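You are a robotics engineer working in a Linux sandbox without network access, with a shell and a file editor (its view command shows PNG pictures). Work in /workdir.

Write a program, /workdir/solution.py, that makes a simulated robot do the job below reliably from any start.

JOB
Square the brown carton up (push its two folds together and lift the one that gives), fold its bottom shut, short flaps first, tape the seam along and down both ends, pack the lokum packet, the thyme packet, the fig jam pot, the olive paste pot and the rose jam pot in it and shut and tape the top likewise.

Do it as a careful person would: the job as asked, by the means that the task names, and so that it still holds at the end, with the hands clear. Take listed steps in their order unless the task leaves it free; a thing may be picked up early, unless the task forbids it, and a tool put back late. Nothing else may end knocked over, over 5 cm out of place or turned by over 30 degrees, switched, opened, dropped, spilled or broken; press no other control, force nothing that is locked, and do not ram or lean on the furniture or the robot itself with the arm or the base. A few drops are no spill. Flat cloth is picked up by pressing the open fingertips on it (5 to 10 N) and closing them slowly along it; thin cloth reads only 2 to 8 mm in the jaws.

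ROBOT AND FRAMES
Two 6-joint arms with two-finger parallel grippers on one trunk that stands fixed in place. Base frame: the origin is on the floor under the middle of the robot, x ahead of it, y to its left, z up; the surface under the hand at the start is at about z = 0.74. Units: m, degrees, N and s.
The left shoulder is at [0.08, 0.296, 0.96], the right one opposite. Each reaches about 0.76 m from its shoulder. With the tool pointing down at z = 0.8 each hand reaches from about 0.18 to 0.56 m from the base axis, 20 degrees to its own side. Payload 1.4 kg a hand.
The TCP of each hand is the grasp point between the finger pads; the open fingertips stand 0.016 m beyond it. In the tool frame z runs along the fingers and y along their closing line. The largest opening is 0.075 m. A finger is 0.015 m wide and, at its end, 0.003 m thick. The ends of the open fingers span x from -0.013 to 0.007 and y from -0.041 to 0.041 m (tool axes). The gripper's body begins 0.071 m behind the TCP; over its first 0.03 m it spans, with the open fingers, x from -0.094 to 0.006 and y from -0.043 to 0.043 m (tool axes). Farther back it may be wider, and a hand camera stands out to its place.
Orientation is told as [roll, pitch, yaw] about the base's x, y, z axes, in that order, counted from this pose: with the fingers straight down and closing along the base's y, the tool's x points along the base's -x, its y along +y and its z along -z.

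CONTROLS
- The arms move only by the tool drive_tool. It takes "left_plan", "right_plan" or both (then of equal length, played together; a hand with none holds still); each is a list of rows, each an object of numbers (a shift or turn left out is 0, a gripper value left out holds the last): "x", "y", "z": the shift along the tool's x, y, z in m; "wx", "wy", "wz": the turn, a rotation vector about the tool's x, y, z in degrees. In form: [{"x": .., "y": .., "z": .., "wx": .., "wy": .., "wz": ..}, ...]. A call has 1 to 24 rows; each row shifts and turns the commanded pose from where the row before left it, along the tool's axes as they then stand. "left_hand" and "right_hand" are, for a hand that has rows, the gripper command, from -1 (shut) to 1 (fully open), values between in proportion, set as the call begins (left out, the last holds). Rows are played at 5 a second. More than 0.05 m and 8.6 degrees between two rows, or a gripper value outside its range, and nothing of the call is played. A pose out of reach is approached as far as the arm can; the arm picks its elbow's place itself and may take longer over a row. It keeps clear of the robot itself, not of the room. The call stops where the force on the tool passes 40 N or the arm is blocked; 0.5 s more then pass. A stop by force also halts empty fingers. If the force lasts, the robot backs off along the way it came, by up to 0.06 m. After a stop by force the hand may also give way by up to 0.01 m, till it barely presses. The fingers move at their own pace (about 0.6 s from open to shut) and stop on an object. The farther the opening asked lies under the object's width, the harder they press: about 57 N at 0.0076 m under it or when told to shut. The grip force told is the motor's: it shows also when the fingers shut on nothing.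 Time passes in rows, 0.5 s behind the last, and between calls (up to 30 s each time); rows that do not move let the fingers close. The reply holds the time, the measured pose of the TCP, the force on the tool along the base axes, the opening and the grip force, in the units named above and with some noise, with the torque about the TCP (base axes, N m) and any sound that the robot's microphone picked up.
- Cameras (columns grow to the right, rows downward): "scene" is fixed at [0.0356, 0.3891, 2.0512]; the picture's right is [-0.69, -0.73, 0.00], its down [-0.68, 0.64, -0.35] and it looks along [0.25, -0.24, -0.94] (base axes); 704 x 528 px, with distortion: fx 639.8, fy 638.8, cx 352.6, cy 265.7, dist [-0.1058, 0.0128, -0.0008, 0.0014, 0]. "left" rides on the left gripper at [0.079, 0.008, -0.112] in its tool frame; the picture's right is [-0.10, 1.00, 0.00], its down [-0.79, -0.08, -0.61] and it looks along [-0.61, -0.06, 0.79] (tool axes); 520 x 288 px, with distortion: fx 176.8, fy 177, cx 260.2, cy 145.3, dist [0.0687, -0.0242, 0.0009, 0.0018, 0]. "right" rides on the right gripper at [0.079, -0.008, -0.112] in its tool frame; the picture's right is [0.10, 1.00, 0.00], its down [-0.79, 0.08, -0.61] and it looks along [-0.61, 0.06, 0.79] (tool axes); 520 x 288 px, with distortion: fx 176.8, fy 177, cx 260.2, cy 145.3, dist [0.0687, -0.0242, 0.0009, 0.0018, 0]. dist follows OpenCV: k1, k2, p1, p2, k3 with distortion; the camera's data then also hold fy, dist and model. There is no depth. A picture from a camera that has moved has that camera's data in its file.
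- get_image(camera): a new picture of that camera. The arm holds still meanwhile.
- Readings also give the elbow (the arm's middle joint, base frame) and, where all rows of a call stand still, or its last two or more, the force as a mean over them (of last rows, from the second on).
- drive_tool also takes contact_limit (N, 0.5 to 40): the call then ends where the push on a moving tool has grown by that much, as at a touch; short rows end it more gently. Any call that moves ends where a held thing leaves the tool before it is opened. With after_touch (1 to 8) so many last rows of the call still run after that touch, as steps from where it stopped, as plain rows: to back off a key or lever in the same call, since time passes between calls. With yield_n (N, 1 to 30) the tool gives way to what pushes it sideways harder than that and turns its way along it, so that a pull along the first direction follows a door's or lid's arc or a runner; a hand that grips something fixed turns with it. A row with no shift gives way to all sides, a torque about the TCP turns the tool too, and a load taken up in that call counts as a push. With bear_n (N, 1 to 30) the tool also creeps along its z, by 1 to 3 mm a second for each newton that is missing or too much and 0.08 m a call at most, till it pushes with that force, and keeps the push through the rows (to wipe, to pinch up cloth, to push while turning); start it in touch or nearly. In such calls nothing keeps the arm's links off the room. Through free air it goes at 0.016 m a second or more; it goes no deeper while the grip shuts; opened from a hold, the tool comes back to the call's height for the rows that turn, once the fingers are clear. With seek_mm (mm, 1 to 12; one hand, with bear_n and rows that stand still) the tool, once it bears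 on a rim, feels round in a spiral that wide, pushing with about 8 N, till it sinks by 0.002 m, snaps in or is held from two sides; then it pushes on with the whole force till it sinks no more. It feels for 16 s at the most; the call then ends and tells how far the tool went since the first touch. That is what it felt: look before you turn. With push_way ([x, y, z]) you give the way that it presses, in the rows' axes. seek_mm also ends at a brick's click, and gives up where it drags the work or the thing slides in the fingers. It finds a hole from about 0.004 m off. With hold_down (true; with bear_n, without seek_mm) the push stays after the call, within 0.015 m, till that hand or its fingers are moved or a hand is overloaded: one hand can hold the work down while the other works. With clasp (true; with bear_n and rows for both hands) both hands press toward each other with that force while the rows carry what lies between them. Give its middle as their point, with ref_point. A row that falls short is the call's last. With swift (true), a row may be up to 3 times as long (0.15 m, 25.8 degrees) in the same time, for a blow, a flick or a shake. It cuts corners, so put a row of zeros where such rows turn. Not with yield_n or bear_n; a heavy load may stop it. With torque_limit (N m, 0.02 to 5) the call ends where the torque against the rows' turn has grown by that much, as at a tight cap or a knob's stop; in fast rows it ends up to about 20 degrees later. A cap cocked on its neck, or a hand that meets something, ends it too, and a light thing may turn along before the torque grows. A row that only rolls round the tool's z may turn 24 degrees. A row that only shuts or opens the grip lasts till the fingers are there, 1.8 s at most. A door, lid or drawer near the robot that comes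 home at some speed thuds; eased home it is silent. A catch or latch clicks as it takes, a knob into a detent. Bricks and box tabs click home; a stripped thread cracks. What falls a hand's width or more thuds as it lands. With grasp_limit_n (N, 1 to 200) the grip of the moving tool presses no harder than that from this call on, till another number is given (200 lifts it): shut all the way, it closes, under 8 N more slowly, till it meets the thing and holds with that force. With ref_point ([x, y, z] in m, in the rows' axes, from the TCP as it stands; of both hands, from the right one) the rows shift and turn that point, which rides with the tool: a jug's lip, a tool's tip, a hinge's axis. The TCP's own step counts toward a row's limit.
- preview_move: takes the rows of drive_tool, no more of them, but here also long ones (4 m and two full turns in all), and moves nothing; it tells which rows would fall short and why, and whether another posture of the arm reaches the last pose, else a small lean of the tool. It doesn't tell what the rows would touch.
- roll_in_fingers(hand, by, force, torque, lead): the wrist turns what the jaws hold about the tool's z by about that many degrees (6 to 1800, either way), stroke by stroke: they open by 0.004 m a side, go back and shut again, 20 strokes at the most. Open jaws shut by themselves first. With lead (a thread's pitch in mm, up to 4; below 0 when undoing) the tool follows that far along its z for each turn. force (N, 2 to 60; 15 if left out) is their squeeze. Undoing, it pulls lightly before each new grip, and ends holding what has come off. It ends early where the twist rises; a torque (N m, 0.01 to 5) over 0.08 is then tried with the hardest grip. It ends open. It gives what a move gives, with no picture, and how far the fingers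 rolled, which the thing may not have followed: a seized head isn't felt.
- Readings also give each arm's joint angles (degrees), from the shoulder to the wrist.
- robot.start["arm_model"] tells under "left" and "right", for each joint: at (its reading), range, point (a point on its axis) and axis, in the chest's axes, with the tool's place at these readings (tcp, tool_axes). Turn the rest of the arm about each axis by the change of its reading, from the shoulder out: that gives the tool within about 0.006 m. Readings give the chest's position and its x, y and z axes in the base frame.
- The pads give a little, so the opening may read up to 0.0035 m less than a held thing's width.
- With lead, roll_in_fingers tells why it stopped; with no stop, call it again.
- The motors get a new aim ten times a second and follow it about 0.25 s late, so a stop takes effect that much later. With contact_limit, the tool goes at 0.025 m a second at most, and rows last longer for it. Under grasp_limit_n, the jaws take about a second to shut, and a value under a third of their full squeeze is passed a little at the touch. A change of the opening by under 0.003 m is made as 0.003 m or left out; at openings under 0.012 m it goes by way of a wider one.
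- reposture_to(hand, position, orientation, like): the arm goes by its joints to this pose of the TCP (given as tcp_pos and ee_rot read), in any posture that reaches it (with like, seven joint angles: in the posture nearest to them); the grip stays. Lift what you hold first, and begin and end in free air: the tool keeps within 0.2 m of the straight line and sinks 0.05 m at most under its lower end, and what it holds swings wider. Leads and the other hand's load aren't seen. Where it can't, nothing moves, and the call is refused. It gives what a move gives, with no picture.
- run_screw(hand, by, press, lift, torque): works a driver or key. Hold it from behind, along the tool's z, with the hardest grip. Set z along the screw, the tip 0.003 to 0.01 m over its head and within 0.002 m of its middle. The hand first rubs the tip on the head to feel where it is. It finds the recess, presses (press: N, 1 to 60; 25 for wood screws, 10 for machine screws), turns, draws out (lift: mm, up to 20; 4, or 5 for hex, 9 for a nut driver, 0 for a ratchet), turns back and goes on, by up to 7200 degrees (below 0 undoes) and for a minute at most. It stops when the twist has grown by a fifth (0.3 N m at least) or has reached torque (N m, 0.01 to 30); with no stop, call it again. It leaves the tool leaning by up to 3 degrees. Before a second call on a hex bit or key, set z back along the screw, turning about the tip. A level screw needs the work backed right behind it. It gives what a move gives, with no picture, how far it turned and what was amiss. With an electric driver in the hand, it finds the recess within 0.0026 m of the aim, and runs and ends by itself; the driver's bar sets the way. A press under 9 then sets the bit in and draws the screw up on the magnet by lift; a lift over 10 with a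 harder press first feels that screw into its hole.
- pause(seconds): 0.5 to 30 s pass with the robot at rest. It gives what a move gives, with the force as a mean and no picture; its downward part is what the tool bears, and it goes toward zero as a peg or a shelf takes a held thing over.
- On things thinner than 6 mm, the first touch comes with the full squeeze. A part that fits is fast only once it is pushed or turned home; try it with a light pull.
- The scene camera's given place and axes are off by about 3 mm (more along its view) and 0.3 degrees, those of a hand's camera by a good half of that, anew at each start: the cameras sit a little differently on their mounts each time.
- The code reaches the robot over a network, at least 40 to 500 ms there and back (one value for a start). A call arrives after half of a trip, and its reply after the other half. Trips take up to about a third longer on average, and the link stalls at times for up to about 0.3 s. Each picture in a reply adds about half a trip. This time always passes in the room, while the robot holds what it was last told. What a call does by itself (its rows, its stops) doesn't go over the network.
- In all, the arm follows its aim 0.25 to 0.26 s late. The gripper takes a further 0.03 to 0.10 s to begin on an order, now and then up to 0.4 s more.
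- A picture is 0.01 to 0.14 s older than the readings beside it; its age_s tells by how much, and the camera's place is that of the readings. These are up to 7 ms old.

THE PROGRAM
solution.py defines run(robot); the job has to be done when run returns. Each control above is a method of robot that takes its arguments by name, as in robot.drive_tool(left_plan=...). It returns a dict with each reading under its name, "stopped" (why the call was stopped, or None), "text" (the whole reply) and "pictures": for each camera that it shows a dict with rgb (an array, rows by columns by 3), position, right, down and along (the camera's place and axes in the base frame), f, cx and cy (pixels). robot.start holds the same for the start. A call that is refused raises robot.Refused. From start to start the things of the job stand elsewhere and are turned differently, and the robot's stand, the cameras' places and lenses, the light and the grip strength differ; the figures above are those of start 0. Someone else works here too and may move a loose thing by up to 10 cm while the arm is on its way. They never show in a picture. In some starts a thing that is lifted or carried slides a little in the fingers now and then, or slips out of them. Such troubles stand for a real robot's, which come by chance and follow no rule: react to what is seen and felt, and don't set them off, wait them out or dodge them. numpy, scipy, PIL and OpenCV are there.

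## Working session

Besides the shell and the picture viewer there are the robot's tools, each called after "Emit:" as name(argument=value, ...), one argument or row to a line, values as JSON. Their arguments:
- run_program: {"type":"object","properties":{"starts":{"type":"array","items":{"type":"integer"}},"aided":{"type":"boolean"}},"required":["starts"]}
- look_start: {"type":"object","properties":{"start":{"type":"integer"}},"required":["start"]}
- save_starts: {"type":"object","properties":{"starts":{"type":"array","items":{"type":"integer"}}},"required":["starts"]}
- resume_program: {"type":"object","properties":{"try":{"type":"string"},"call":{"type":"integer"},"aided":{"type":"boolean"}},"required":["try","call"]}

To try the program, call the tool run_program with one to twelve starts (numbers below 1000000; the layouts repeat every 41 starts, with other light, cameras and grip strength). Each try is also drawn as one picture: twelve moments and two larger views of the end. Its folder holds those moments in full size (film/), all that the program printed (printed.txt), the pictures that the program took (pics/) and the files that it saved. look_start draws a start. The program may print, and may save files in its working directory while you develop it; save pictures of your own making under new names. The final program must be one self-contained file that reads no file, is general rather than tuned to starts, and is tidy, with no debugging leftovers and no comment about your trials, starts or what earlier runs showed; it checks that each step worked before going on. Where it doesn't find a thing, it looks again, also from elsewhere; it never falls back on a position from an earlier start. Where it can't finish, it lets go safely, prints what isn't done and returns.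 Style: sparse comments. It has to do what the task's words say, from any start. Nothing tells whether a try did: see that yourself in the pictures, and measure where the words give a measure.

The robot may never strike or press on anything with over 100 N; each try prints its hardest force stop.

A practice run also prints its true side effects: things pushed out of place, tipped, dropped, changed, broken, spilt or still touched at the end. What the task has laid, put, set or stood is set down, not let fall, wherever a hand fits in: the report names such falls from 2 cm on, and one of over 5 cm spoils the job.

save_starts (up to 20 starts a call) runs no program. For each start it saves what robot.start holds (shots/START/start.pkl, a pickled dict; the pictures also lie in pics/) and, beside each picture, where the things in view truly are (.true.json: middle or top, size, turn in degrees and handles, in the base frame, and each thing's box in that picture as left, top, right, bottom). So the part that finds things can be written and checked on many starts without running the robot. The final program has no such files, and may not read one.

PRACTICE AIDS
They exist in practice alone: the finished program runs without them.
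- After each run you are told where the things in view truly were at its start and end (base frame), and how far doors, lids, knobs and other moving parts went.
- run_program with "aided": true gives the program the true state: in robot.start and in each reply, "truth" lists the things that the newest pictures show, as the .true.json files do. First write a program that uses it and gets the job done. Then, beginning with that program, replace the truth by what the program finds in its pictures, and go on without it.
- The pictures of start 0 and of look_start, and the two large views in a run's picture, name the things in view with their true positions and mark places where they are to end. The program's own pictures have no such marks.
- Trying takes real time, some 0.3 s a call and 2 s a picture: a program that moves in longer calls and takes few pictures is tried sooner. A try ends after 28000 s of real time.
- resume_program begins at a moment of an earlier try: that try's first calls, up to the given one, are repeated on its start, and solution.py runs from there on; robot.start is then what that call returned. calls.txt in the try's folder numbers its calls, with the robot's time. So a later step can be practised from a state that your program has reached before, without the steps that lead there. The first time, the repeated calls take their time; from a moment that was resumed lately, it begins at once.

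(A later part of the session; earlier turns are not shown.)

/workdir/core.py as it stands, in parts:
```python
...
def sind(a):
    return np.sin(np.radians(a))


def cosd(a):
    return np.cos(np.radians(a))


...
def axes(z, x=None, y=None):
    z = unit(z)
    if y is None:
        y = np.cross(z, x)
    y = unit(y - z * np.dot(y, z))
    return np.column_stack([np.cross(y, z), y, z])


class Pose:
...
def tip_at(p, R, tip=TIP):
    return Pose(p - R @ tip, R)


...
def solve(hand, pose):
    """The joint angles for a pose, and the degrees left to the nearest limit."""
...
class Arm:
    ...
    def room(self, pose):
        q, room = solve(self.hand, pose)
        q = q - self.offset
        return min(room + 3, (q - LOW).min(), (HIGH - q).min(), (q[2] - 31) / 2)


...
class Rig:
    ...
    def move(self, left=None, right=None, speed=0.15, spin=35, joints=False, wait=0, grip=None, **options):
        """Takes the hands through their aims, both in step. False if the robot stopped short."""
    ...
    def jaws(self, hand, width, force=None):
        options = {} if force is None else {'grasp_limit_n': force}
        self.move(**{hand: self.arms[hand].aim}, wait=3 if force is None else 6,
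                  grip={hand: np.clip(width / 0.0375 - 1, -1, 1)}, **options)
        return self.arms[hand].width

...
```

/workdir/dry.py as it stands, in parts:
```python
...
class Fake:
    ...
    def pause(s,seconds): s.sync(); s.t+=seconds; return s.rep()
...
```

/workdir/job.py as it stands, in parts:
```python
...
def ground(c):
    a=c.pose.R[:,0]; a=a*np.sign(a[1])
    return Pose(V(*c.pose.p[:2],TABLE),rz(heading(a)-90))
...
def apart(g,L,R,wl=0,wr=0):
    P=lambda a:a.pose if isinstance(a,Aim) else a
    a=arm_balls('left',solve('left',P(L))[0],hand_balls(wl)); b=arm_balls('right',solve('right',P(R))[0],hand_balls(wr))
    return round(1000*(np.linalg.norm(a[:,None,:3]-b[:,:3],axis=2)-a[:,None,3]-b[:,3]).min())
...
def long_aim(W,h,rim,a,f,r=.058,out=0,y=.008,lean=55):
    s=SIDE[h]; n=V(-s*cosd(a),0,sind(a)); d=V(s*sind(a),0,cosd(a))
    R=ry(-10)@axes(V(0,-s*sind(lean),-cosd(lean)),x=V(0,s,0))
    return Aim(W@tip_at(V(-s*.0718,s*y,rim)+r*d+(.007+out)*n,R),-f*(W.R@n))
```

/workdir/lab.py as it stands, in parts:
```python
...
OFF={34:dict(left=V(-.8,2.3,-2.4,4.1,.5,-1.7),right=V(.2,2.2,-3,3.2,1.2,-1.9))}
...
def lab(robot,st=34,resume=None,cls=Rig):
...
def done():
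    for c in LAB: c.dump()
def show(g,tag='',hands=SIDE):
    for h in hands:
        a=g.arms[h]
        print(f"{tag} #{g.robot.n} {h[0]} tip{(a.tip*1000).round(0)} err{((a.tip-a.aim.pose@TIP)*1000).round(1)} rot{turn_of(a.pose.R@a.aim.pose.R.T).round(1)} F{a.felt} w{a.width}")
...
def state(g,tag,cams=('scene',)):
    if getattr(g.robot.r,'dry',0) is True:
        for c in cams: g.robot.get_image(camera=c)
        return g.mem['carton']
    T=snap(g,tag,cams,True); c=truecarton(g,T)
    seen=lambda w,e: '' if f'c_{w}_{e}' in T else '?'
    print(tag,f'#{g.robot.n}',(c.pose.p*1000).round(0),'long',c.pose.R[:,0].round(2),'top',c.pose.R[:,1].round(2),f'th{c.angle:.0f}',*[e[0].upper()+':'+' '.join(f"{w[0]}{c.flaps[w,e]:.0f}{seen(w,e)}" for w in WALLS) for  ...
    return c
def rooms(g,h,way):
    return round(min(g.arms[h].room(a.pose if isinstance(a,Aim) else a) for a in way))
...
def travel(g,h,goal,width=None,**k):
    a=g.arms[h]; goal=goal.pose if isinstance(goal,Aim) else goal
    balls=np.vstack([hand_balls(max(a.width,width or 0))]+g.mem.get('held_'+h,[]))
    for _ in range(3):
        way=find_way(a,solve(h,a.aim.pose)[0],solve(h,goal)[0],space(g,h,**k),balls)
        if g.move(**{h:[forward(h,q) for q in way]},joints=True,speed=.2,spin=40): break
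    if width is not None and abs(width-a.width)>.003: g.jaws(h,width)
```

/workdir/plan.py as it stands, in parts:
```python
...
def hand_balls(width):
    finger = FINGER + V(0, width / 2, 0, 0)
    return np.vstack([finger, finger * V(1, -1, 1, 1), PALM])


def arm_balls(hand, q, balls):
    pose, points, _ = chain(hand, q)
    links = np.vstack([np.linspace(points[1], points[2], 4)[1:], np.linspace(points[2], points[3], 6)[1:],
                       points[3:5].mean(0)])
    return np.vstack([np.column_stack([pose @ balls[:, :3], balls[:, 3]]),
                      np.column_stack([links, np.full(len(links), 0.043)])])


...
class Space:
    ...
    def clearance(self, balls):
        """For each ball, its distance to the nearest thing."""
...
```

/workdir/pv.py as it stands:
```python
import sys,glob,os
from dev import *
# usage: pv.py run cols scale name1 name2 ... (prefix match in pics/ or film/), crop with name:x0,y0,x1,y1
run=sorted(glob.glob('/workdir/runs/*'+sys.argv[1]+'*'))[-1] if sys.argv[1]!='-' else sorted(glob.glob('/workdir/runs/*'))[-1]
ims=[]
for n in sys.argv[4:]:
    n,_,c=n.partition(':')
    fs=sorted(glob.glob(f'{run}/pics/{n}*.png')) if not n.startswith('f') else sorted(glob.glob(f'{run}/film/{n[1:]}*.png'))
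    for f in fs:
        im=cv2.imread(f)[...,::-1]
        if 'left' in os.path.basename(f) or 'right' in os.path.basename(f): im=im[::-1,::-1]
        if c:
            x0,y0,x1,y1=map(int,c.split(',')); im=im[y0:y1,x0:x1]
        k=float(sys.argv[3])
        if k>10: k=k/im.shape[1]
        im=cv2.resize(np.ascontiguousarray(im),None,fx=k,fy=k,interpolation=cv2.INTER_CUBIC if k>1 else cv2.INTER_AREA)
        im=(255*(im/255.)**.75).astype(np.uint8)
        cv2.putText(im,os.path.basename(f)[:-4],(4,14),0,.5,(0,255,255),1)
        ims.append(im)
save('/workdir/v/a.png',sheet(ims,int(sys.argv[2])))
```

```bash
cd /workdir; cat job.py; echo ------; cat solution.py; echo -----; cat dry.py
```

```text
from lab import *
def tumble(g,W,z0,z1,target,half=(.122,.0735)):
    """W: frame on the table under the centre. Turns the top away from the robot."""
    def hand(h,B,out,f):
        s=SIDE[h]; R=ry(18)@axes(V(sind(38),-s*cosd(38),0),y=Z); at=V(-.010 if s>0 else .005,0,.016)
        return Aim(B@tip_at(V(0,s*(.1035+out),0),R,at),-s*f*B.R[:,1],at)
    B0=W+z0*Z; B1=Pose(target.p+z1*Z,target.R@ry(90))
    def mid(t):
        B=B0.toward(B1,t); B.p[2]=TABLE+half[0]*sind(90*t)+half[1]*cosd(90*t)+.02; return B
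    way=[mid(t) for t in np.linspace(0,1,7)]+[B1+.005*Z]
    print('rooms',[rooms(g,h,[hand(h,B,0,0) for B in [B0]+way]) for h in SIDE])
    both=lambda f:{h:f(h) for h in SIDE}
    g.move(**both(lambda h:hand(h,B0+.08*Z,.06,0)),joints=True,grip=dict(left=1,right=1))
    g.move(**both(lambda h:hand(h,B0,.02,0)))
    g.move(**both(lambda h:[hand(h,B0,0,0),hand(h,B0,0,4)]),speed=.04,wait=1); show(g); state(g,'t0')
    g.move(**both(lambda h:[hand(h,B,0,4) for B in way]),speed=.08,spin=25); show(g); state(g,'t1')
    g.move(**both(lambda h:[hand(h,B1,0,4),hand(h,B1,0,0),hand(h,B1,.03,0)]),speed=.04)
    return state(g,'t2')
def ground(c):
    a=c.pose.R[:,0]; a=a*np.sign(a[1])
    return Pose(V(*c.pose.p[:2],TABLE),rz(heading(a)-90))
def short_aim(W,h,rim,a,f,r=.052,out=0):
    s=SIDE[h]; lean=50-25*a/135
    n=V(0,s*cosd(a),sind(a)); d=V(0,-s*sind(a),cosd(a))
    R=axes(V(0,-s*sind(lean),-cosd(lean)),x=V(0,s,0))
    return Aim(W@tip_at(V(0,s*.1018,rim-.004)+r*d+(.004+out)*n,R),-f*(W.R@n))
def stand(g,W,L,target):
    """Stands the lying carton up by the long flap on top. W: under the walls' centre."""
    Rg=axes(V(cosd(22),sind(22),0),y=-Z); e=V(-.122,0,.1453); p0=35
    def at(p,pitch,gap=0,out=0,F=W):
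        R=ry(pitch)@Rg; return F@tip_at(p-out*ry(pitch)[:,0],R,V(0,gap/2,-.012))
    pre=at(e+V(-.06,0,-.012),p0,.05); top=e+V(0,0,L*sind(p0)+.145*(cosd(p0)-1)-.005)
    travel(g,'right',pre,.05)
    g.move(right=[at(e-.012*Z,p0,.05),at(e+.02*Z+.012*X,p0,.05)],speed=.07); state(g,'s0',['scene','right'])
    g.move(right=at(e+.045*Z+.025*X,p0),speed=.07,grip=dict(right=-1),wait=1); show(g,'',['right']); state(g,'s0b',['scene','right'])
    g.move(right=at(top,p0),speed=.12,wait=1); show(g,'',['right']); state(g,'s1',['scene','right'])
    a=at(top,p0); b=at(V(.072,0,L),90,F=target)
    way=[a.toward(b,t)+(.012+.03*sind(180*t))*Z for t in (.25,.5,.75,1)]
    g.move(right=way,wait=1); show(g,'',['right']); state(g,'s2')
    g.move(right=b+(-.004*Z),speed=.04,wait=1); g.jaws('right',.05); g.move(right=b+.05*Z+V(0,-.02,0))
    c=g.mem['carton']; c.pose=Pose(target.p+(L-.122)*Z,target.R@ry(90)@W.R.T@c.pose.R)
    return state(g,'s3')
def short_aim(W,h,rim,a,f,r=.052,out=0,x=0):
    s=SIDE[h]; lean=50-25*a/135
    n=V(0,s*cosd(a),sind(a)); d=V(0,-s*sind(a),cosd(a))
    R=axes(V(0,-s*sind(lean),-cosd(lean)),x=V(0,s,0))
    return Aim(W@tip_at(V(x,s*.1018,rim-.004)+r*d+(.004+out)*n,R),-f*(W.R@n))
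def apart(g,L,R,wl=0,wr=0):
    P=lambda a:a.pose if isinstance(a,Aim) else a
    a=arm_balls('left',solve('left',P(L))[0],hand_balls(wl)); b=arm_balls('right',solve('right',P(R))[0],hand_balls(wr))
    return round(1000*(np.linalg.norm(a[:,None,:3]-b[:,:3],axis=2)-a[:,None,3]-b[:,3]).min())
def pinch(W,h,x,y,z,lean=35,out=0):
    s=SIDE[h]; R=axes(V(0,-s*sind(lean),-cosd(lean)),x=V(0,s,0))
    return W@tip_at(V(x,s*y,z+out),R)
def hold(g,h,c,wall,end,y=.05):
    W=ground(c); P=c.plates()[wall,end][0]; e=W.inv()@(P@V(0,ENDS[end]*(FLAP/2-.015),0))
    at=lambda out:pinch(W+W.R@V(0,e[1],0),h,e[0],y,e[2]-.012,out=out)
    g.jaws(h,.04); travel(g,h,at(.045)); g.move(**{h:at(0)},speed=.08); w=g.jaws(h,0)
    g.move(**{h:Aim(at(0),(0,0,-2))}); return w
def letgo(g,h):
    a=g.arms[h]; g.move(**{h:a.aim.pose}); g.jaws(h,.04); g.move(**{h:a.aim.pose+V(0,.02*SIDE[h],.045)})
def stand(g,c,target,az=10,p0=45):
    """target: frame on the table under the middle of the held (back) wall."""
    W=ground(c); P=c.plates()['back','bottom'][0]; edge=P@V(0,-FLAP/2,0); L=.244
    W=Pose(V(*edge[:2],TABLE),W.R); hgt=edge[2]-TABLE; e=V(0,0,hgt)
    Rg=axes(V(cosd(az),sind(az),0),y=-Z)
    def at(p,pitch,gap=0,F=W):
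        R=ry(pitch)@Rg; return F@tip_at(p+.024*ry(pitch)[:,0],R,V(-.003,gap/2,.016))
    gap=.05; under=V(-.004,0,-.002)
    way=[at(e+under+V(-.045,0,0),p0,gap),at(e+under,p0,gap),at(e+V(.012,0,.025),p0,gap)]
    top=e+V(0,0,L*sind(p0)+hgt*(cosd(p0)-1)-.005)
    a=at(top,p0); b=at(V(0,0,L),86,F=target)
    arc=[a.toward(b,t)+(.008+.03*sind(180*t))*Z for t in (.25,.5,.75,1)]
    print('rooms',[rooms(g,'right',[w]) for w in way+[a]+arc])
    g.jaws('right',gap); travel(g,'right',way[0]); g.settle('right')
    g.move(right=way[1],speed=.05); show(g,'',['right']); state(g,'s0',['scene','right'])
    g.move(right=way[2],speed=.07)
    g.move(right=at(e+V(.025,0,.05),p0),speed=.07,grip=dict(right=-1),wait=1); show(g,'',['right']); state(g,'s0b',['scene','right'])
    g.move(right=a,speed=.12,wait=1)
    g.move(right=arc,wait=1); show(g,'',['right']); state(g,'s2')
    g.move(right=Aim(b,(0,0,-1.5)),speed=.04,wait=1)
    if getattr(g.robot.r,'dry',0) is True:
        c.pose=Pose(V(0,0,0),target.R@ry(90)@W.R.T@c.pose.R); c.pose.p=target.p+.122*Z-c.plates()['back'][0].p
    return state(g,'s3')
def door_aim(B,th,a,f,d=.05,r=.052,out=0):
    """B: frame on the table under the inner back-left corner."""
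    t=V(-sind(th),cosd(th),0); w=V(cosd(th),sind(th),0); lean=50-25*a/135
    n=w*cosd(a)+Z*sind(a); up=Z*cosd(a)-w*sind(a)
    R=axes(V(0,-sind(lean),-cosd(lean)),x=Y)
    return Aim(B@tip_at(d*t+.0018*w+.169*Z+r*up+(.005+out)*n,R),-f*(B.R@n))
def slide(g,h,c,wall,end,y=.05,lean=45):
    W=ground(c); P=c.plates()[wall,end][0]; e=W.inv()@(P@V(0,ENDS[end]*(FLAP/2-.015),0))
    P=pinch(W+W.R@V(0,e[1],0),h,e[0],y,e[2]-.010,lean=lean); P=tip_at(P@TIP,ry(-3)@P.R)
    print('slide room',rooms(g,h,[P]))
    g.move(**{h:g.arms[h].aim.pose}); g.jaws(h,.022); g.move(**{h:P},speed=.08); w=g.jaws(h,0)
    g.move(**{h:Aim(P,(0,0,-1.5))}); return w
def stand(g,c,target,az=3,p0=25,end='bottom',wall='back',L=.244,last=84):
    """target: frame on the table under the middle of the held wall."""
    W=ground(c); P=c.plates()[wall,end][0]; edge=P@V(0,ENDS[end]*FLAP/2,0)
    W=Pose(V(*edge[:2],TABLE),W.R); hgt=edge[2]-TABLE
    Rg=axes(V(cosd(az),sind(az),0),y=-Z)
    def at(p,pitch,gap=0,F=W,lie=None):
        R=ry(pitch)@Rg; return F@tip_at(p+.026*ry(pitch if lie is None else lie)[:,0],R,V(-.003,gap/2,.016))
    e=lambda phi:V(L,0,0)+ry(phi)@V(-L,0,hgt)
    way=[at(e(0)+V(-.05,0,-.008),p0,.05),at(e(0)+V(0,0,-.008),p0,.05)]
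    b=at(V(0,0,L),last,F=target); a=at(e(p0-5),p0)
    arc=[a.toward(b,t)+(.008+.03*sind(180*t)+.012*(t<.9))*Z for t in (.25,.5,.75,1)]
    print('rooms',[rooms(g,'right',[w]) for w in way+[a]+arc])
    g.jaws('right',.05); travel(g,'right',way[0]); g.settle('right')
    g.move(right=way[1],speed=.06)
    g.move(right=[at(e(3),p0,.022),at(e(12),p0,.022)],speed=.07,grip=dict(right=.022/.0375-1)); state(g,'s0',['scene','right'])
    g.move(right=a,speed=.07,grip=dict(right=-1),wait=1); show(g,'',['right']); state(g,'s1',['scene','right'])
    g.move(right=arc,wait=1); show(g,'',['right']); state(g,'s2')
    g.move(right=Aim(b,(0,0,-1.5)),speed=.04,wait=1)
    if getattr(g.robot.r,'dry',0) is True:
        c.pose=Pose(V(0,0,0),target.R@ry(90)@W.R.T@c.pose.R); c.pose.p=target.p+(L-.122)*Z-c.plates()[wall][0].p
    return state(g,'s3')
def flap_grip(c,h,wall,end,y=.05,lean=45,splay=None,out=0,depth=.025):
    """Pinch pose on a long flap of the standing carton."""
    W=ground(c); P=c.plates()[wall][0]; s=SIDE[h]; side=np.sign((W.inv()@P.p)[0]-0)
    a=c.flaps[wall,end] if splay is None else -splay
    H=Pose(P.p+V(0,0,HIGH_WALL/2),W.R@ry(-side*a))
    R=axes(V(0,-s*sind(lean),-cosd(lean)),x=V(0,s,0))
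    return H@tip_at(V(0,s*(y+out*.5),FLAP-depth+out),R)
def take_flap(g,h,c,wall,end,**k):
    at=lambda out:flap_grip(c,h,wall,end,out=out,**k)
    print('grip rooms',rooms(g,h,[at(.045)]),rooms(g,h,[at(0)]))
    g.jaws(h,.04); travel(g,h,at(.045)); g.move(**{h:at(0)},speed=.08); w=g.jaws(h,0)
    g.move(**{h:Aim(at(0),(0,0,-1.5))}); return w
def leave(g,h):
    a=g.arms[h]; P=a.aim.pose; g.move(**{h:P}); g.jaws(h,.035); g.move(**{h:P@Pose((0,0,-.02))+V(0,.01*SIDE[h],.028)},speed=.1)
def box(c,wall):
    """Frame on the table under the squared carton's middle, from the held wall."""
    P=c.plates()[wall][0]; W=ground(c); side=np.sign((W.inv()@P.p)[0])
    return Pose(V(*P.p[:2],TABLE)-side*.0718*W.R[:,0],W.R)
def push_aim(W,h,rim,a,f,x=0,r=.058,out=0):
    return short_aim(W,h,rim,a,f,r=r,out=out+.001,x=x)
def push_aim(W,h,rim,a,f,x=0,r=.058,out=0,lean=42,spin=0):
    s=SIDE[h]; lean=lean-12*a/135
    n=V(0,s*cosd(a),sind(a)); d=V(0,-s*sind(a),cosd(a))
    R=turn(-s*spin*n)@axes(V(0,-s*sind(lean),-cosd(lean)),x=V(0,s,0))
    return Aim(W@tip_at(V(x,s*.1018,rim-.004)+r*d+(.005+out)*n,R),-f*(W.R@n))
PUSH=dict(right=dict(lean=32,spin=8),left=dict(lean=45,spin=3))
def fold_short(g,h,c,rim,end):
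    W=box(c,'front'); A=lambda a,f,**k:push_aim(W,h,rim,a,f,x=-np.interp(a,(30,75),(.012,.004)),**PUSH[h],**k)
    out=.025+.1*cosd(c.angle)/sind(c.angle)
    print('short rooms',rooms(g,h,[A(0,0,out=out)]+[A(a,0) for a in range(0,136,15)]))
    travel(g,h,A(0,0,out=out),.075)
    g.move(**{h:[A(0,0,out=out-.02),A(0,2)]+[A(a,4.5) for a in range(15,91,15)]+[A(110,4),A(125,4)]},speed=.06,wait=3)
    g.move(**{h:[A(a,0) for a in (110,90,70)]+[A(45,0,out=.02),A(45,0,out=.02).pose+V(0,.03*SIDE[h],.04)]},speed=.1)
    return state(g,'fs'+h,['scene',h])
def long_aim(W,h,rim,a,f,r=.058,out=0,y=.008,lean=55):
    s=SIDE[h]; n=V(-s*cosd(a),0,sind(a)); d=V(s*sind(a),0,cosd(a))
    R=ry(-10)@axes(V(0,-s*sind(lean),-cosd(lean)),x=V(0,s,0))
    return Aim(W@tip_at(V(-s*.0718,s*y,rim)+r*d+(.007+out)*n,R),-f*(W.R@n))
------
import sys
sys.path.insert(0,'/workdir')
from job import *
def run(robot):
    g=lab(robot,resume=('032',106)); dry=getattr(robot,'dry',0) is True; c=g.mem['carton']
    if dry: c.angle=87; c.flaps['right','bottom']=89; c.pose=Pose((.417,-.119,.861),c.pose.R)
    g.move(right=g.right.aim.pose+V(0,-.03,.05))
    w=take_flap(g,'right',c,'front','bottom',lean=40); print(w)
    if not dry and w<.001: return done()
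    leave(g,'left'); c=state(g,'a')
    c=fold_short(g,'left',c,.173,'bottom')
    if dry: c.flaps['left','bottom']=89
    if c.flaps['left','bottom']<70: return done()
    leave(g,'right'); c=state(g,'b'); W=ground(c)
    both=lambda f:{h:f(h) for h in SIDE}
    A=lambda a,f,**k:both(lambda h:long_aim(W,h,.173,a,f,**k))
    print([apart(g,*A(a,0).values()) for a in range(-15,91,15)],[rooms(g,h,[A(a,0)[h] for a in range(-15,91,15)]+[A(-10,0,out=.02)[h]]) for h in SIDE])
    for h in SIDE: g.jaws(h,0); travel(g,h,A(-10,0,out=.02)[h])
    g.move(**A(-10,0,out=.004),speed=.06)
    for a0 in (15,45,75,92):
        g.move(**both(lambda h:[A(a,np.clip((a+10)/5,0,7))[h] for a in (a0-15,a0)]),speed=.05,wait=1); show(g); c=state(g,f'l{a0}')
        if not dry and min(c.flaps['front','bottom'],c.flaps['back','bottom'])<a0-35: return done()
    g.robot.pause(seconds=5)
    g.move(**both(lambda h:[A(a,0)[h] for a in (75,50,25)]),speed=.08,wait=2); c=state(g,'r',['scene','left','right'])
    done()
-----
import sys,os; sys.path.insert(0,'/workdir')
import lab as labmod
from lab import *
class Fake:
    dry=True
    class Refused(Exception): pass
    def __init__(s,st=34):
        s.start=pickle.load(open(f'/workdir/shots/{st}/start.pkl','rb')); s.t=0
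        import dev; s.start['truth']=list(dev.truth(st).values())
        s.cmd=None; s.w={h:.075 for h in SIDE}
    def sync(s):
        g=labmod.LAB[-1].g
        if s.cmd is None: s.cmd={h:g.arms[h].sent for h in SIDE}; s.w={h:g.arms[h].width for h in SIDE}
    def rep(s):
        r={'stopped':None,'text':'','pictures':{}}
        for h in SIDE:
            q,m=solve(h,s.cmd[h]); 
            r[h+'_tcp_pos']=s.cmd[h].p; r[h+'_ee_rot']=Rotation.from_matrix(s.cmd[h].R@DOWN).as_euler('xyz',degrees=True)
            r[h+'_joint angles']=list(np.insert(q,2,0)); r[h+'_gripper_width']=s.w[h]; r[h+'_ft_force']=[0,0,0]
        return r
    def drive_tool(s,**a):
        s.sync()
        for h in SIDE:
            lo=99
            for r in a.get(h+'_plan',[]):
                s.cmd[h]=s.cmd[h]@Pose([r.get(k,0) for k in 'xyz'],turn([r.get('w'+k,0) for k in 'xyz'])); lo=min(lo,solve(h,s.cmd[h])[1])
            if lo<1.5: print('   TIGHT',h,'call',labmod.LAB[-1].n+1,round(lo,1),solve(h,s.cmd[h])[0].round(0))
            if h+'_hand' in a: s.w[h]=(a[h+'_hand']+1)*.0375
        s.t+=.7+.2*len(a.get('left_plan') or a.get('right_plan'))
        return s.rep()
    def pause(s,seconds): s.sync(); s.t+=seconds; return s.rep()
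    def get_image(s,camera): return {'stopped':None,'text':'','pictures':{camera:s.start['pictures'][camera]}}
if __name__=='__main__':
    os.makedirs('/tmp/dry/pics',exist_ok=True); os.chdir('/tmp/dry')
    import runpy; f=Fake(); runpy.run_path('/workdir/solution.py')['run'](f); print('dry time',f.t)
```

Emit:
resume_program(
  try="032_start34",
  call=106,
  aided=true,
)

```text
start 34: the program ran to its end; ended at 171 s after 29 calls; force stops 0; side effects: w carton front bottom is still touched; w carton back bottom is still touched; picture: runs/033_start34/film.png
truly, at the start (base frame, m): brown carton middle [0.444, -0.048, 0.742], turned -100.0 degrees; lokum packet middle [0.545, 0.395, 0.759], turned -77.0 degrees; brown carton inside top [0.4, -0.04, 0.813], turned -100.0 degrees; thyme packet middle [0.571, 0.278, 0.761], turned -77.0 degrees; fig jam pot middle [0.614, 0.441, 0.765], turned -77.0 degrees; olive paste pot middle [0.632, 0.363, 0.765], turned -77.0 degrees; rose jam pot middle [0.649, 0.285, 0.765], turned -77.0 degrees; brown carton left bottom flap middle [0.368, -0.004, 0.748], turned to 0.0 degrees (shut 90.0, open 0.0); brown carton front bottom flap middle [0.359, -0.033, 0.742], turned to 0.0 degrees (shut 90.0, open 0.0); brown carton back bottom flap middle [0.334, -0.171, 0.751], turned to 0.0 degrees (shut 90.0, open 0.0); brown carton left wall middle [0.449, -0.019, 0.748], turned to 2.0 degrees (shut 90.0, open 0.0); brown carton back wall middle [0.419, -0.186, 0.751], turned to 178.0 degrees (shut 90.0, open 0.0); brown carton left top flap middle [0.53, -0.033, 0.748], turned to 0.0 degrees (shut 90.0, open 0.0); brown carton front top flap middle [0.529, -0.063, 0.742], turned to 0.0 degrees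 (shut 90.0, open 0.0); brown carton back top flap middle [0.504, -0.201, 0.751], turned to 0.0 degrees (shut 90.0, open 0.0)
truly, at the end (base frame, m): brown carton middle [0.349, -0.109, 0.861], turned -104.0 degrees; lokum packet middle [0.545, 0.395, 0.759], turned -77.0 degrees; brown carton inside top [0.418, -0.126, 0.906], turned -104.0 degrees; thyme packet middle [0.571, 0.278, 0.761], turned -77.0 degrees; fig jam pot middle [0.614, 0.441, 0.765], turned -77.0 degrees; olive paste pot middle [0.632, 0.363, 0.765], turned -77.0 degrees; rose jam pot middle [0.649, 0.285, 0.765], turned -77.0 degrees; brown carton front bottom flap middle [0.354, -0.11, 0.947], turned to 9.5 degrees (shut 90.0, open 0.0); brown carton back bottom flap middle [0.482, -0.143, 0.947], turned to 9.4 degrees (shut 90.0, open 0.0); brown carton left bottom flap middle [0.435, -0.061, 0.919], turned to 71.6 degrees (shut 90.0, open 0.0); brown carton right bottom flap middle [0.402, -0.192, 0.919], turned to 72.0 degrees (shut 90.0, open 0.0); brown carton back wall middle [0.488, -0.144, 0.861], turned to 90.1 degrees (shut 90.0, open 0.0); brown carton left wall middle [0.443, -0.028, 0.861], turned to 89.9 degrees (shut 90.0, open 0.0); brown carton right wall middle [0.393, -0.225, 0.861], turned to 89.9 degrees (shut 90.0, open 0.0); brown carton front top flap middle [0.349, -0.109, 0.775], turned to -0.0 degrees (shut 90.0, open 0.0); brown carton back top flap middle [0.487, -0.144, 0.775], turned to 1.3 degrees (shut 90.0, open 0.0)
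truly, parts that move: brown carton left bottom flap turns from 90 (shut) to 0 (open) degrees: 0 at the start, -1.1 to 135.6 on the way, 71.6 at the end; brown carton front bottom flap turns from 90 (shut) to 0 (open) degrees: 0 at the start, -20.7 to 9.5 on the way, 9.5 at the end; brown carton back bottom flap turns from 90 (shut) to 0 (open) degrees: 0 at the start, -1.5 to 9.4 on the way, 9.4 at the end; brown carton left wall turns from 90 (shut) to 0 (open) degrees: 2 at the start, 2 to 89.9 on the way, 89.9 at the end; brown carton back wall turns from 90 (shut) to 0 (open) degrees: 178 at the start, 90.1 to 178 on the way, 90.1 at the end; brown carton left top flap turns from 90 (shut) to 0 (open) degrees: 0 at the start, -0.1 to 0 on the way, -0.1 at the end; brown carton front top flap turns from 90 (shut) to 0 (open) degrees: 0 at the start, -1.3 to 0.7 on the way, -0 at the end; brown carton back top flap turns from 90 (shut) to 0 (open) degrees: 0 at the start, 0 to 1.3 on the way, 1.3 at the end
grip rooms 24 38
0.0024
a #116 [ 417. -119.  862.] long [-0. -1. -0.] top [ 0.  0. -1.] th87 B:f-8 r89 b-2 l-1 T:f0 r0 b1? l-0? 
short rooms 21
fsleft #122 [ 418. -120.  861.] long [-0.01 -1.    0.  ] top [ 0. -0. -1.] th87 B:f-8 r72 b-1 l96 T:f0 r0 b1? l-0? 
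b #126 [ 418. -120.  861.] long [-0.01 -1.    0.  ] top [-0. -0. -1.] th87 B:f-7 r72 b-1 l96 T:f0 r0 b1? l-0? 
[128, 104, 80, 59, 42, 32, 26, 20] [34, 22]
 #132 l tip[ 354. -107.  969.] err[-0.9  4.4 -2.3] rot[0.9 1.  0.5] F[-10.    4.6   0.4] w0.0
 #132 r tip[ 484. -136.  966.] err[ 2.9 -7.2 -4.8] rot[-1.3 -0.6 -0.3] F[13.5 -5.2  3.9] w0.0
l15 #133 [ 415. -123.  861.] long [-0.2  -0.98 -0.  ] top [ 0.  0. -1.] th90 B:f9 r72 b9 l71 T:f1 r0? b1? l-0 
 #134 l tip[ 357. -108.  957.] err[-25.4   4.2  -2.2] rot[ 1.1  5.7 -1.9] F[-14.    6.    6.8] w0.0
 #134 r tip[ 487. -142.  967.] err[ 33.5 -13.9   8.4] rot[-2.8 -9.1 -1.4] F[12.  -3.6  7.9] w0.0
l45 #135 [ 418. -127.  861.] long [-0.24 -0.97 -0.  ] top [ 0.  0. -1.] th90 B:f10 r72 b9 l72 T:f-0 r0? b1? l-0
```

```bash
cd /workdir; ls -la --time-style=full-iso runs/033_start34 | head -20; tail -5 runs/033_start34/calls.txt; ls -la --time-style=full-iso runs/033_start34/pics | head -30
```

```text
total 1804
drwxr-xr-x  4 agent agent    4096 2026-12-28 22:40:24.486877523 +0000 .
drwxr-xr-x 34 agent agent    4096 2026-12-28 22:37:09.982869319 +0000 ..
-rw-r--r--  1 agent agent    2861 1970-01-01 00:00:00.000000000 +0000 calls.txt
drwxr-xr-x  2 agent agent    4096 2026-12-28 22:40:24.478877523 +0000 film
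-rw-r--r--  1 agent agent 1393888 1970-01-01 00:00:00.000000000 +0000 film.png
drwxr-xr-x  2 agent agent    4096 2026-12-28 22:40:01.446876551 +0000 pics
-rw-r--r--  1 agent agent    1024 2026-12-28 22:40:01.449324914 +0000 printed.txt
-rw-r--r--  1 agent agent    1415 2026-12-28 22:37:09.987745215 +0000 solution.py
-rw-r--r--  1 agent agent  418635 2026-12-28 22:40:01.451694136 +0000 state.pkl
131 167.1 s drive_tool
132 168.7 s drive_tool
133 168.8 s get_image
134 170.4 s drive_tool
135 170.5 s get_image
total 12016
drwxr-xr-x 2 agent agent    4096 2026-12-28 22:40:01.446876551 +0000 .
drwxr-xr-x 4 agent agent    4096 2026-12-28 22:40:24.486877523 +0000 ..
-rw-r--r-- 1 agent agent     280 1970-01-01 00:00:00.000000000 +0000 132_right.json
-rw-r--r-- 1 agent agent  199212 1970-01-01 00:00:00.000000000 +0000 132_right.png
-rw-r--r-- 1 agent agent     276 1970-01-01 00:00:00.000000000 +0000 144_scene.json
-rw-r--r-- 1 agent agent  553260 1970-01-01 00:00:00.000000000 +0000 144_scene.png
-rw-r--r-- 1 agent agent     276 1970-01-01 00:00:00.000000000 +0000 150_scene.json
-rw-r--r-- 1 agent agent  554101 1970-01-01 00:00:00.000000000 +0000 150_scene.png
-rw-r--r-- 1 agent agent     280 1970-01-01 00:00:00.000000000 +0000 151_left.json
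-rw-r--r-- 1 agent agent  212266 1970-01-01 00:00:00.000000000 +0000 151_left.png
-rw-r--r-- 1 agent agent     276 1970-01-01 00:00:00.000000000 +0000 155_scene.json
-rw-r--r-- 1 agent agent  554744 1970-01-01 00:00:00.000000000 +0000 155_scene.png
-rw-r--r-- 1 agent agent     275 1970-01-01 00:00:00.000000000 +0000 163_scene.json
-rw-r--r-- 1 agent agent  554775 1970-01-01 00:00:00.000000000 +0000 163_scene.png
-rw-r--r-- 1 agent agent     276 1970-01-01 00:00:00.000000000 +0000 165_scene.json
-rw-r--r-- 1 agent agent  554810 1970-01-01 00:00:00.000000000 +0000 165_scene.png
-rw-r--r-- 1 agent agent 1119025 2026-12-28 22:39:18.672695738 +0000 sa_scene.pkl
-rw-r--r-- 1 agent agent  550005 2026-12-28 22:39:18.670874747 +0000 sa_scene.png
-rw-r--r-- 1 agent agent 1119025 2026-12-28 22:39:48.417469783 +0000 sb_scene.pkl
-rw-r--r-- 1 agent agent  552118 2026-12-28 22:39:48.414876001 +0000 sb_scene.png
-rw-r--r-- 1 agent agent  453168 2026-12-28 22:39:43.652643805 +0000 sfsleft_left.pkl
-rw-r--r-- 1 agent agent  225512 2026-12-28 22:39:43.650875801 +0000 sfsleft_left.png
-rw-r--r-- 1 agent agent 1119025 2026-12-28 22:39:42.944261518 +0000 sfsleft_scene.pkl
-rw-r--r-- 1 agent agent  551553 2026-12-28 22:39:42.938875771 +0000 sfsleft_scene.png
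-rw-r--r-- 1 agent agent 1119024 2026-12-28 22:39:58.445652886 +0000 sl15_scene.pkl
-rw-r--r-- 1 agent agent  553852 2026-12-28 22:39:58.442876424 +0000 sl15_scene.png
-rw-r--r-- 1 agent agent 1119024 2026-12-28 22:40:01.449324914 +0000 sl45_scene.pkl
-rw-r--r-- 1 agent agent  553328 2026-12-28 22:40:01.446876551 +0000 sl45_scene.png
```

```bash
cd /workdir; cat >> job.py <<'E'
def crease_aim(W,h,rim,a,f,r=.055,out=0):
    s=SIDE[h]; n=V(0,s*cosd(a),sind(a)); d=V(0,-s*sind(a),cosd(a)); lean=22
    R=ry(-8)@axes(V(0,-s*sind(lean),-cosd(lean)),x=V(0,s,0))
    return Aim(W@tip_at(V(0,s*.1018,rim-.004)+r*d+(.005+out)*n,R),-f*(W.R@n))
both=lambda f:{h:f(h) for h in SIDE}
E
cat > solution.py <<'E'
import sys
sys.path.insert(0,'/workdir')
from job import *
def run(robot):
    g=lab(robot,resume=('033',126)); dry=getattr(robot,'dry',0) is True; c=g.mem['carton']
    W=ground(c)
    A=lambda a,f,**k:both(lambda h:crease_aim(W,h,.173,a,f,**k))
    print([apart(g,*A(a,0).values()) for a in range(60,136,15)],[rooms(g,h,[A(a,0)[h] for a in range(60,136,15)]) for h in SIDE])
    for h in SIDE: g.jaws(h,0); travel(g,h,A(62,0,out=.01)[h])
    for T in (30,30,60):
        g.move(**both(lambda h:[A(a,f)[h] for a,f in ((75,1),(95,2),(115,4),(135,5.5))]),speed=.06,wait=1); show(g); state(g,'h')
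        for _ in range(T//30): g.robot.pause(seconds=30)
        g.move(**both(lambda h:[A(a,0)[h] for a in (115,95,70)]),speed=.08,wait=3); c=state(g,'r')
        if min(c.flaps['left','bottom'],c.flaps['right','bottom'])>87: break
    g.move(**both(lambda h:A(70,0)[h].pose+V(0,.03*SIDE[h],.05))); c=state(g,'b'); W=ground(c)
    A=lambda a,f,**k:both(lambda h:long_aim(W,h,.173,a,f,y=0,**k))
    print([apart(g,*A(a,0).values()) for a in range(-15,91,15)],[rooms(g,h,[A(a,0)[h] for a in range(-15,91,15)]+[A(-10,0,out=.02)[h]]) for h in SIDE])
    for h in SIDE: travel(g,h,A(-10,0,out=.02)[h])
    g.move(**A(-10,0,out=.004),speed=.06)
    for a0 in (15,45,75,92):
        g.move(**both(lambda h:[A(a,np.clip((a+10)/5,0,7))[h] for a in (a0-15,a0)]),speed=.05,wait=1); show(g); c=state(g,f'l{a0}')
        if not dry and min(c.flaps['front','bottom'],c.flaps['back','bottom'])<a0-35: return done()
    g.robot.pause(seconds=5)
    g.move(**both(lambda h:[A(a,0)[h] for a in (75,50,25)]),speed=.08,wait=2); c=state(g,'r',['scene','left','right'])
    done()
E
python dry.py | grep -v '^ #'
```

```text
[5, -8, -14, -13, -5, 11] [13, 34]
[119, 95, 70, 49, 29, 18, 13, 10] [33, 22]
dry time 164.49999999999994
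```

```bash
cd /workdir; sed -i 's/def crease_aim(W,h,rim,a,f,r=.055,out=0):/def crease_aim(W,h,rim,a,f,r=.052,out=0):/; s/d=V(0,-s\*sind(a),cosd(a)); lean=22/d=V(0,-s*sind(a),cosd(a)); lean=np.interp(a,(90,135),(42,30))/' job.py; sed -i 's/y=0,\*\*k/y=.006,**k/' solution.py; python dry.py | grep -v '^ #'
```

```text
[83, 70, 64, 50, 44, 43] [26, 37]
[126, 101, 77, 56, 39, 29, 23, 17] [34, 22]
dry time 165.69999999999996
```

Emit:
resume_program(
  try="033_start34",
  call=126,
  aided=true,
)

```text
start 34: the program ran to its end; ended at 224 s after 27 calls; force stops 0; side effects: none; picture: runs/034_start34/film.png
truly, at the start (base frame, m): brown carton middle [0.444, -0.048, 0.742], turned -100.0 degrees; lokum packet middle [0.545, 0.395, 0.759], turned -77.0 degrees; brown carton inside top [0.4, -0.04, 0.813], turned -100.0 degrees; thyme packet middle [0.571, 0.278, 0.761], turned -77.0 degrees; fig jam pot middle [0.614, 0.441, 0.765], turned -77.0 degrees; olive paste pot middle [0.632, 0.363, 0.765], turned -77.0 degrees; rose jam pot middle [0.649, 0.285, 0.765], turned -77.0 degrees; brown carton left bottom flap middle [0.368, -0.004, 0.748], turned to 0.0 degrees (shut 90.0, open 0.0); brown carton front bottom flap middle [0.359, -0.033, 0.742], turned to 0.0 degrees (shut 90.0, open 0.0); brown carton back bottom flap middle [0.334, -0.171, 0.751], turned to 0.0 degrees (shut 90.0, open 0.0); brown carton left wall middle [0.449, -0.019, 0.748], turned to 2.0 degrees (shut 90.0, open 0.0); brown carton back wall middle [0.419, -0.186, 0.751], turned to 178.0 degrees (shut 90.0, open 0.0); brown carton left top flap middle [0.53, -0.033, 0.748], turned to 0.0 degrees (shut 90.0, open 0.0); brown carton front top flap middle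 [0.529, -0.063, 0.742], turned to 0.0 degrees (shut 90.0, open 0.0); brown carton back top flap middle [0.504, -0.201, 0.751], turned to 0.0 degrees (shut 90.0, open 0.0)
truly, at the end (base frame, m): brown carton middle [0.349, -0.107, 0.861], turned -102.0 degrees; lokum packet middle [0.545, 0.395, 0.759], turned -77.0 degrees; thyme packet middle [0.571, 0.278, 0.761], turned -77.0 degrees; fig jam pot middle [0.614, 0.441, 0.765], turned -77.0 degrees; olive paste pot middle [0.632, 0.363, 0.765], turned -77.0 degrees; rose jam pot middle [0.649, 0.285, 0.765], turned -77.0 degrees; brown carton back bottom flap middle [0.461, -0.137, 0.934], turned to 52.2 degrees (shut 90.0, open 0.0); brown carton front bottom flap middle [0.377, -0.113, 0.934], turned to 52.3 degrees (shut 90.0, open 0.0); brown carton left bottom flap middle [0.431, -0.06, 0.907], turned to 92.5 degrees (shut 90.0, open 0.0); brown carton right bottom flap middle [0.407, -0.19, 0.908], turned to 89.8 degrees (shut 90.0, open 0.0); brown carton back wall middle [0.488, -0.143, 0.861], turned to 92.8 degrees (shut 90.0, open 0.0); brown carton left wall middle [0.44, -0.025, 0.861], turned to 87.2 degrees (shut 90.0, open 0.0); brown carton front top flap middle [0.35, -0.107, 0.775], turned to 1.6 degrees (shut 90.0, open 0.0); brown carton left top flap middle [0.44, -0.025, 0.779], turned to -0.1 degrees (shut 90.0, open 0.0); carton leaflet middle [0.714, -0.11, 0.873], turned -104.0 degrees; red tape gun middle [0.514, -0.446, 0.769], turned 7.0 degrees
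truly, parts that move: brown carton left bottom flap turns from 90 (shut) to 0 (open) degrees: 0 at the start, -1.1 to 152.5 on the way, 92.5 at the end; brown carton front bottom flap turns from 90 (shut) to 0 (open) degrees: 0 at the start, -8.5 to 90.4 on the way, 52.3 at the end; brown carton back bottom flap turns from 90 (shut) to 0 (open) degrees: 0 at the start, -1.5 to 90.4 on the way, 52.2 at the end; brown carton left wall turns from 90 (shut) to 0 (open) degrees: 2 at the start, 2 to 90.2 on the way, 87.2 at the end; brown carton back wall turns from 90 (shut) to 0 (open) degrees: 178 at the start, 89.8 to 178 on the way, 92.8 at the end; brown carton left top flap turns from 90 (shut) to 0 (open) degrees: 0 at the start, -0.1 to 0 on the way, -0.1 at the end; brown carton front top flap turns from 90 (shut) to 0 (open) degrees: 0 at the start, 0 to 2.6 on the way, 1.6 at the end; brown carton back top flap turns from 90 (shut) to 0 (open) degrees: 0 at the start, 0 to 1.2 on the way, -0 at the end
[83, 70, 64, 50, 44, 43] [26, 37]
 #131 l tip[411. -48. 867.] err[-6.9 10.6 -8.9] rot[2.3 2.3 0.4] F[-4.9  2.   1. ] w0.0
 #131 r tip[ 417. -188.  873.] err[-0.4 -6.7 -2.5] rot[-1.1  0.2 -0.2] F[-0.6  2.9  7. ] w0.0
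h #132 [ 419. -119.  861.] long [-0. -1. -0.] top [-0.  0. -1.] th87 B:f-7 r148 b-1 l152 T:f0? r-0 b1? l-0 
r #135 [ 419. -122.  861.] long [-0. -1.  0.] top [-0. -0. -1.] th87 B:f-7 r105 b-1 l105 T:f0? r-0 b1? l-0 
b #137 [ 419. -122.  861.] long [-0. -1.  0.] top [-0. -0. -1.] th87 B:f-7 r105 b-1 l105 T:f0? r-0 b1? l-0 
[126, 101, 77, 56, 39, 29, 23, 17] [34, 21]
 #141 l tip[ 361. -110.  970.] err[ 6.4  5.1 -1. ] rot[ 1.2 -0.5  1.6] F[-5.5  2.5  1.2] w0.0
 #141 r tip[ 479. -134.  964.] err[-2.6 -6.2 -6.9] rot[-0.8  1.1 -0.4] F[ 9.5 -3.   3. ] w0.0
l15 #142 [ 421. -124.  861.] long [-0.21 -0.98 -0.  ] top [-0.  0. -1.] th90 B:f11 r90 b18 l93 T:f0 r-0? b1 l-0? 
 #143 l tip[ 380. -113.  959.] err[-2.6  2.6 -0.1] rot[0.4 0.8 0.2] F[-8.2  2.5  4.6] w0.0
 #143 r tip[ 466. -133.  959.] err[11.5 -5.7 -0.3] rot[-1.  -3.1 -0.1] F[ 8.7 -2.3  7.1] w0.0
l45 #144 [ 420. -125.  861.] long [-0.21 -0.98 -0.  ] top [ 0.  0. -1.] th89 B:f38 r90 b32 l93 T:f1 r-0? b1? l-0 
 #145 l tip[ 400. -108.  925.] err[-0.5  7.3 -9.8] rot[1.7 1.8 0.8] F[-2.7  1.7  6.2] w0.0
 #145 r tip[ 443. -132.  931.] err[ 7.3 -4.4 -3.7] rot[-1.1 -2.4  0.2] F[2.7 0.1 5.9] w0.0
l75 #146 [ 418. -126.  861.] long [-0.21 -0.98 -0.  ] top [ 0.  0. -1.] th88 B:f85 r90 b77 l92 T:f3 r-0? b1? l-0 
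 #147 l tip[ 404. -116.  919.] err[-0.7 -0.3  1.2] rot[-0.1  0.3 -0.1] F[ 0.  -0.8  8.5] w0.0
 #147 r tip[ 440. -131.  920.] err[ 8.2 -3.5  2.1] rot[-0.7 -2.4 -0. ] F[ 1.5 -1.3  9.8] w0.0
l92 #148 [ 418. -126.  861.] long [-0.21 -0.98 -0.  ] top [ 0.  0. -1.] th88 B:f90 r91 b90 l92 T:f2 r-0? b1? l-0 
r #153 [ 419. -125.  861.] long [-0.21 -0.98 -0.  ] top [-0.  0. -1.] th87 B:f52 r90 b52 l92 T:f2 r-0? b1? l-0
```

```bash
cd /workdir
python pv.py 034 3 1 sr_scene sr_left sr_right; ls runs/034_start34/film
```

```text
00_127s.png
01_134s.png
02_153s.png
03_157s.png
04_167s.png
05_198s.png
06_201s.png
07_211s.png
08_213s.png
09_214s.png
10_224s.png
11_224s.png
```

View /workdir/v/a.png

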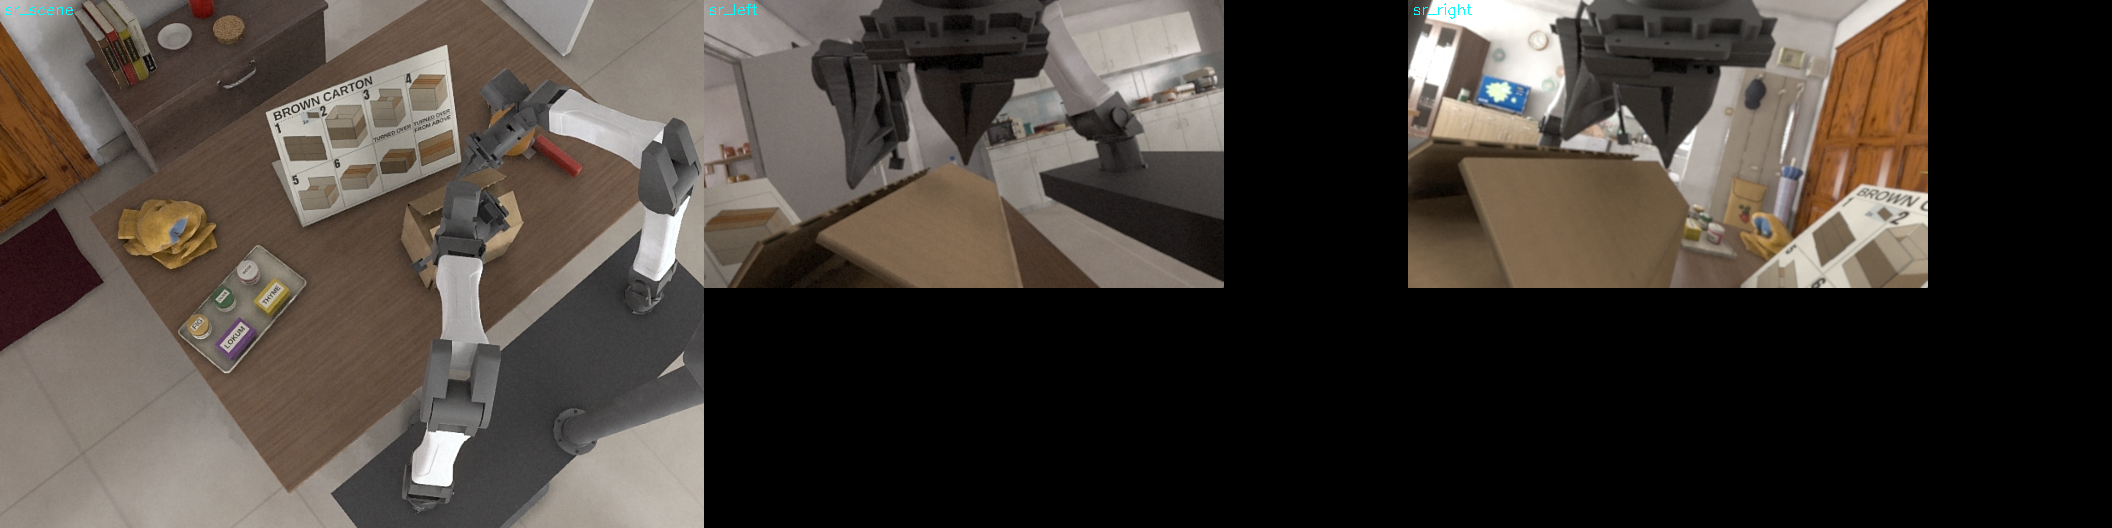

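```bash
cd /workdir; cat >> job.py <<'E'
ROLLER=V(.142,-.057,0)
def gun_grip(beta=25,x=-.05):
    return tip_at(V(x,-.023,-.018),axes(V(sind(beta),0,-cosd(beta)),x=-X))
def gun_at(W,y,z,psi):
    """Gun pose with the roller's axis at (0,y,z) of W; it travels along W's y."""
    R=np.column_stack([-V(0,sind(psi),cosd(psi)),-V(0,cosd(psi),-sind(psi)),-X])
    return W@Pose(V(0,y,z)-R@ROLLER,R)
GUNBALLS=np.array([[x,-.023,0,.019] for x in np.linspace(-.14,-.02,6)]+[[.037+.03*cosd(a),.003+.03*sind(a),0,.034] for a in range(0,360,60)]+[[.13,-.047,z,.022] for z in (-.012,.012)]+[[.1,-.04,0,.03]])
def held_gun(grip):
    return np.column_stack([grip.inv()@GUNBALLS[:,:3],GUNBALLS[:,3]])
E
cat > t.py <<'E'
from job import *
a=Arm('right'); a.offset=OFF[34]['right']*0
print(np.linalg.det(gun_at(Pose(),0,0,20).R))
for c in ((.42,-.12),(.42,-.04),(.38,-.12),(.46,-.12)):
  for h in (30,45,60,75,90):
    W=Pose((*c,TABLE),rz(h)); out=[]
    for beta in (10,25):
        G=gun_grip(beta); r=[];cl=[]
        for top in (.1765,.109):
            path=[(-.135,top-.06,-15),(-.1155,top,0),(-.1,top+.012,20),(.1,top+.012,50),(.1155,top,70),(.1155,top-.06,70),(.14,top-.06,30)]
            P=[gun_at(W,*p)@G for p in path]
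            r.append(min(a.room(p) for p in P))
            S=Space(TRUNK+[TOP]); b=np.vstack([hand_balls(.022),held_gun(G)])
            cl.append(min(S.clearance(arm_balls('right',solve('right',p)[0],b)).min() for p in P))
        out.append(f'b{beta}: room {r[0]:.0f} {r[1]:.0f} clear {cl[0]*1000:.0f} {cl[1]*1000:.0f}')
    print(c,h,*out,sep=' | ')
E
python t.py
```

```text
1.0
(0.42, -0.12) | 30 | b10: room -57 -57 clear 18 -49 | b25: room -56 -56 clear 24 -33
(0.42, -0.12) | 45 | b10: room -61 -61 clear 7 -49 | b25: room -45 -45 clear 9 -39
(0.42, -0.12) | 60 | b10: room -50 -50 clear -2 -50 | b25: room -35 -35 clear 8 -39
(0.42, -0.12) | 75 | b10: room -51 -86 clear -59 -50 | b25: room -21 -91 clear 9 -39
(0.42, -0.12) | 90 | b10: room -34 -157 clear 3 -49 | b25: room -50 -116 clear -42 -64
(0.42, -0.04) | 30 | b10: room -58 -58 clear 18 -49 | b25: room -59 -59 clear 24 -33
(0.42, -0.04) | 45 | b10: room -58 -58 clear 7 -49 | b25: room -49 -49 clear 9 -39
(0.42, -0.04) | 60 | b10: room -60 -60 clear -2 -50 | b25: room -39 -39 clear 9 -39
(0.42, -0.04) | 75 | b10: room -48 -48 clear -2 -50 | b25: room -28 -28 clear -18 -39
(0.42, -0.04) | 90 | b10: room -38 -79 clear 3 -50 | b25: room -42 -89 clear 9 -39
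(0.38, -0.12) | 30 | b10: room -58 -58 clear 4 -49 | b25: room -61 -61 clear 9 -36
(0.38, -0.12) | 45 | b10: room -60 -60 clear -2 -49 | b25: room -51 -51 clear -4 -39
(0.38, -0.12) | 60 | b10: room -49 -49 clear -27 -49 | b25: room -40 -40 clear -32 -39
(0.38, -0.12) | 75 | b10: room -43 -161 clear -50 -60 | b25: room -26 -78 clear 4 -53
(0.38, -0.12) | 90 | b10: room -70 -129 clear -58 -60 | b25: room -60 -106 clear -54 -61
(0.46, -0.12) | 30 | b10: room -57 -57 clear 19 -45 | b25: room -51 -51 clear 35 -33
(0.46, -0.12) | 45 | b10: room -61 -61 clear 18 -50 | b25: room -41 -41 clear 24 -33
(0.46, -0.12) | 60 | b10: room -51 -51 clear 17 -50 | b25: room -31 -31 clear 11 -39
(0.46, -0.12) | 75 | b10: room -37 -78 clear 17 -50 | b25: room -31 -81 clear 10 -39
(0.46, -0.12) | 90 | b10: room -54 -66 clear 18 -44 | b25: room -68 -145 clear 18 -47
```

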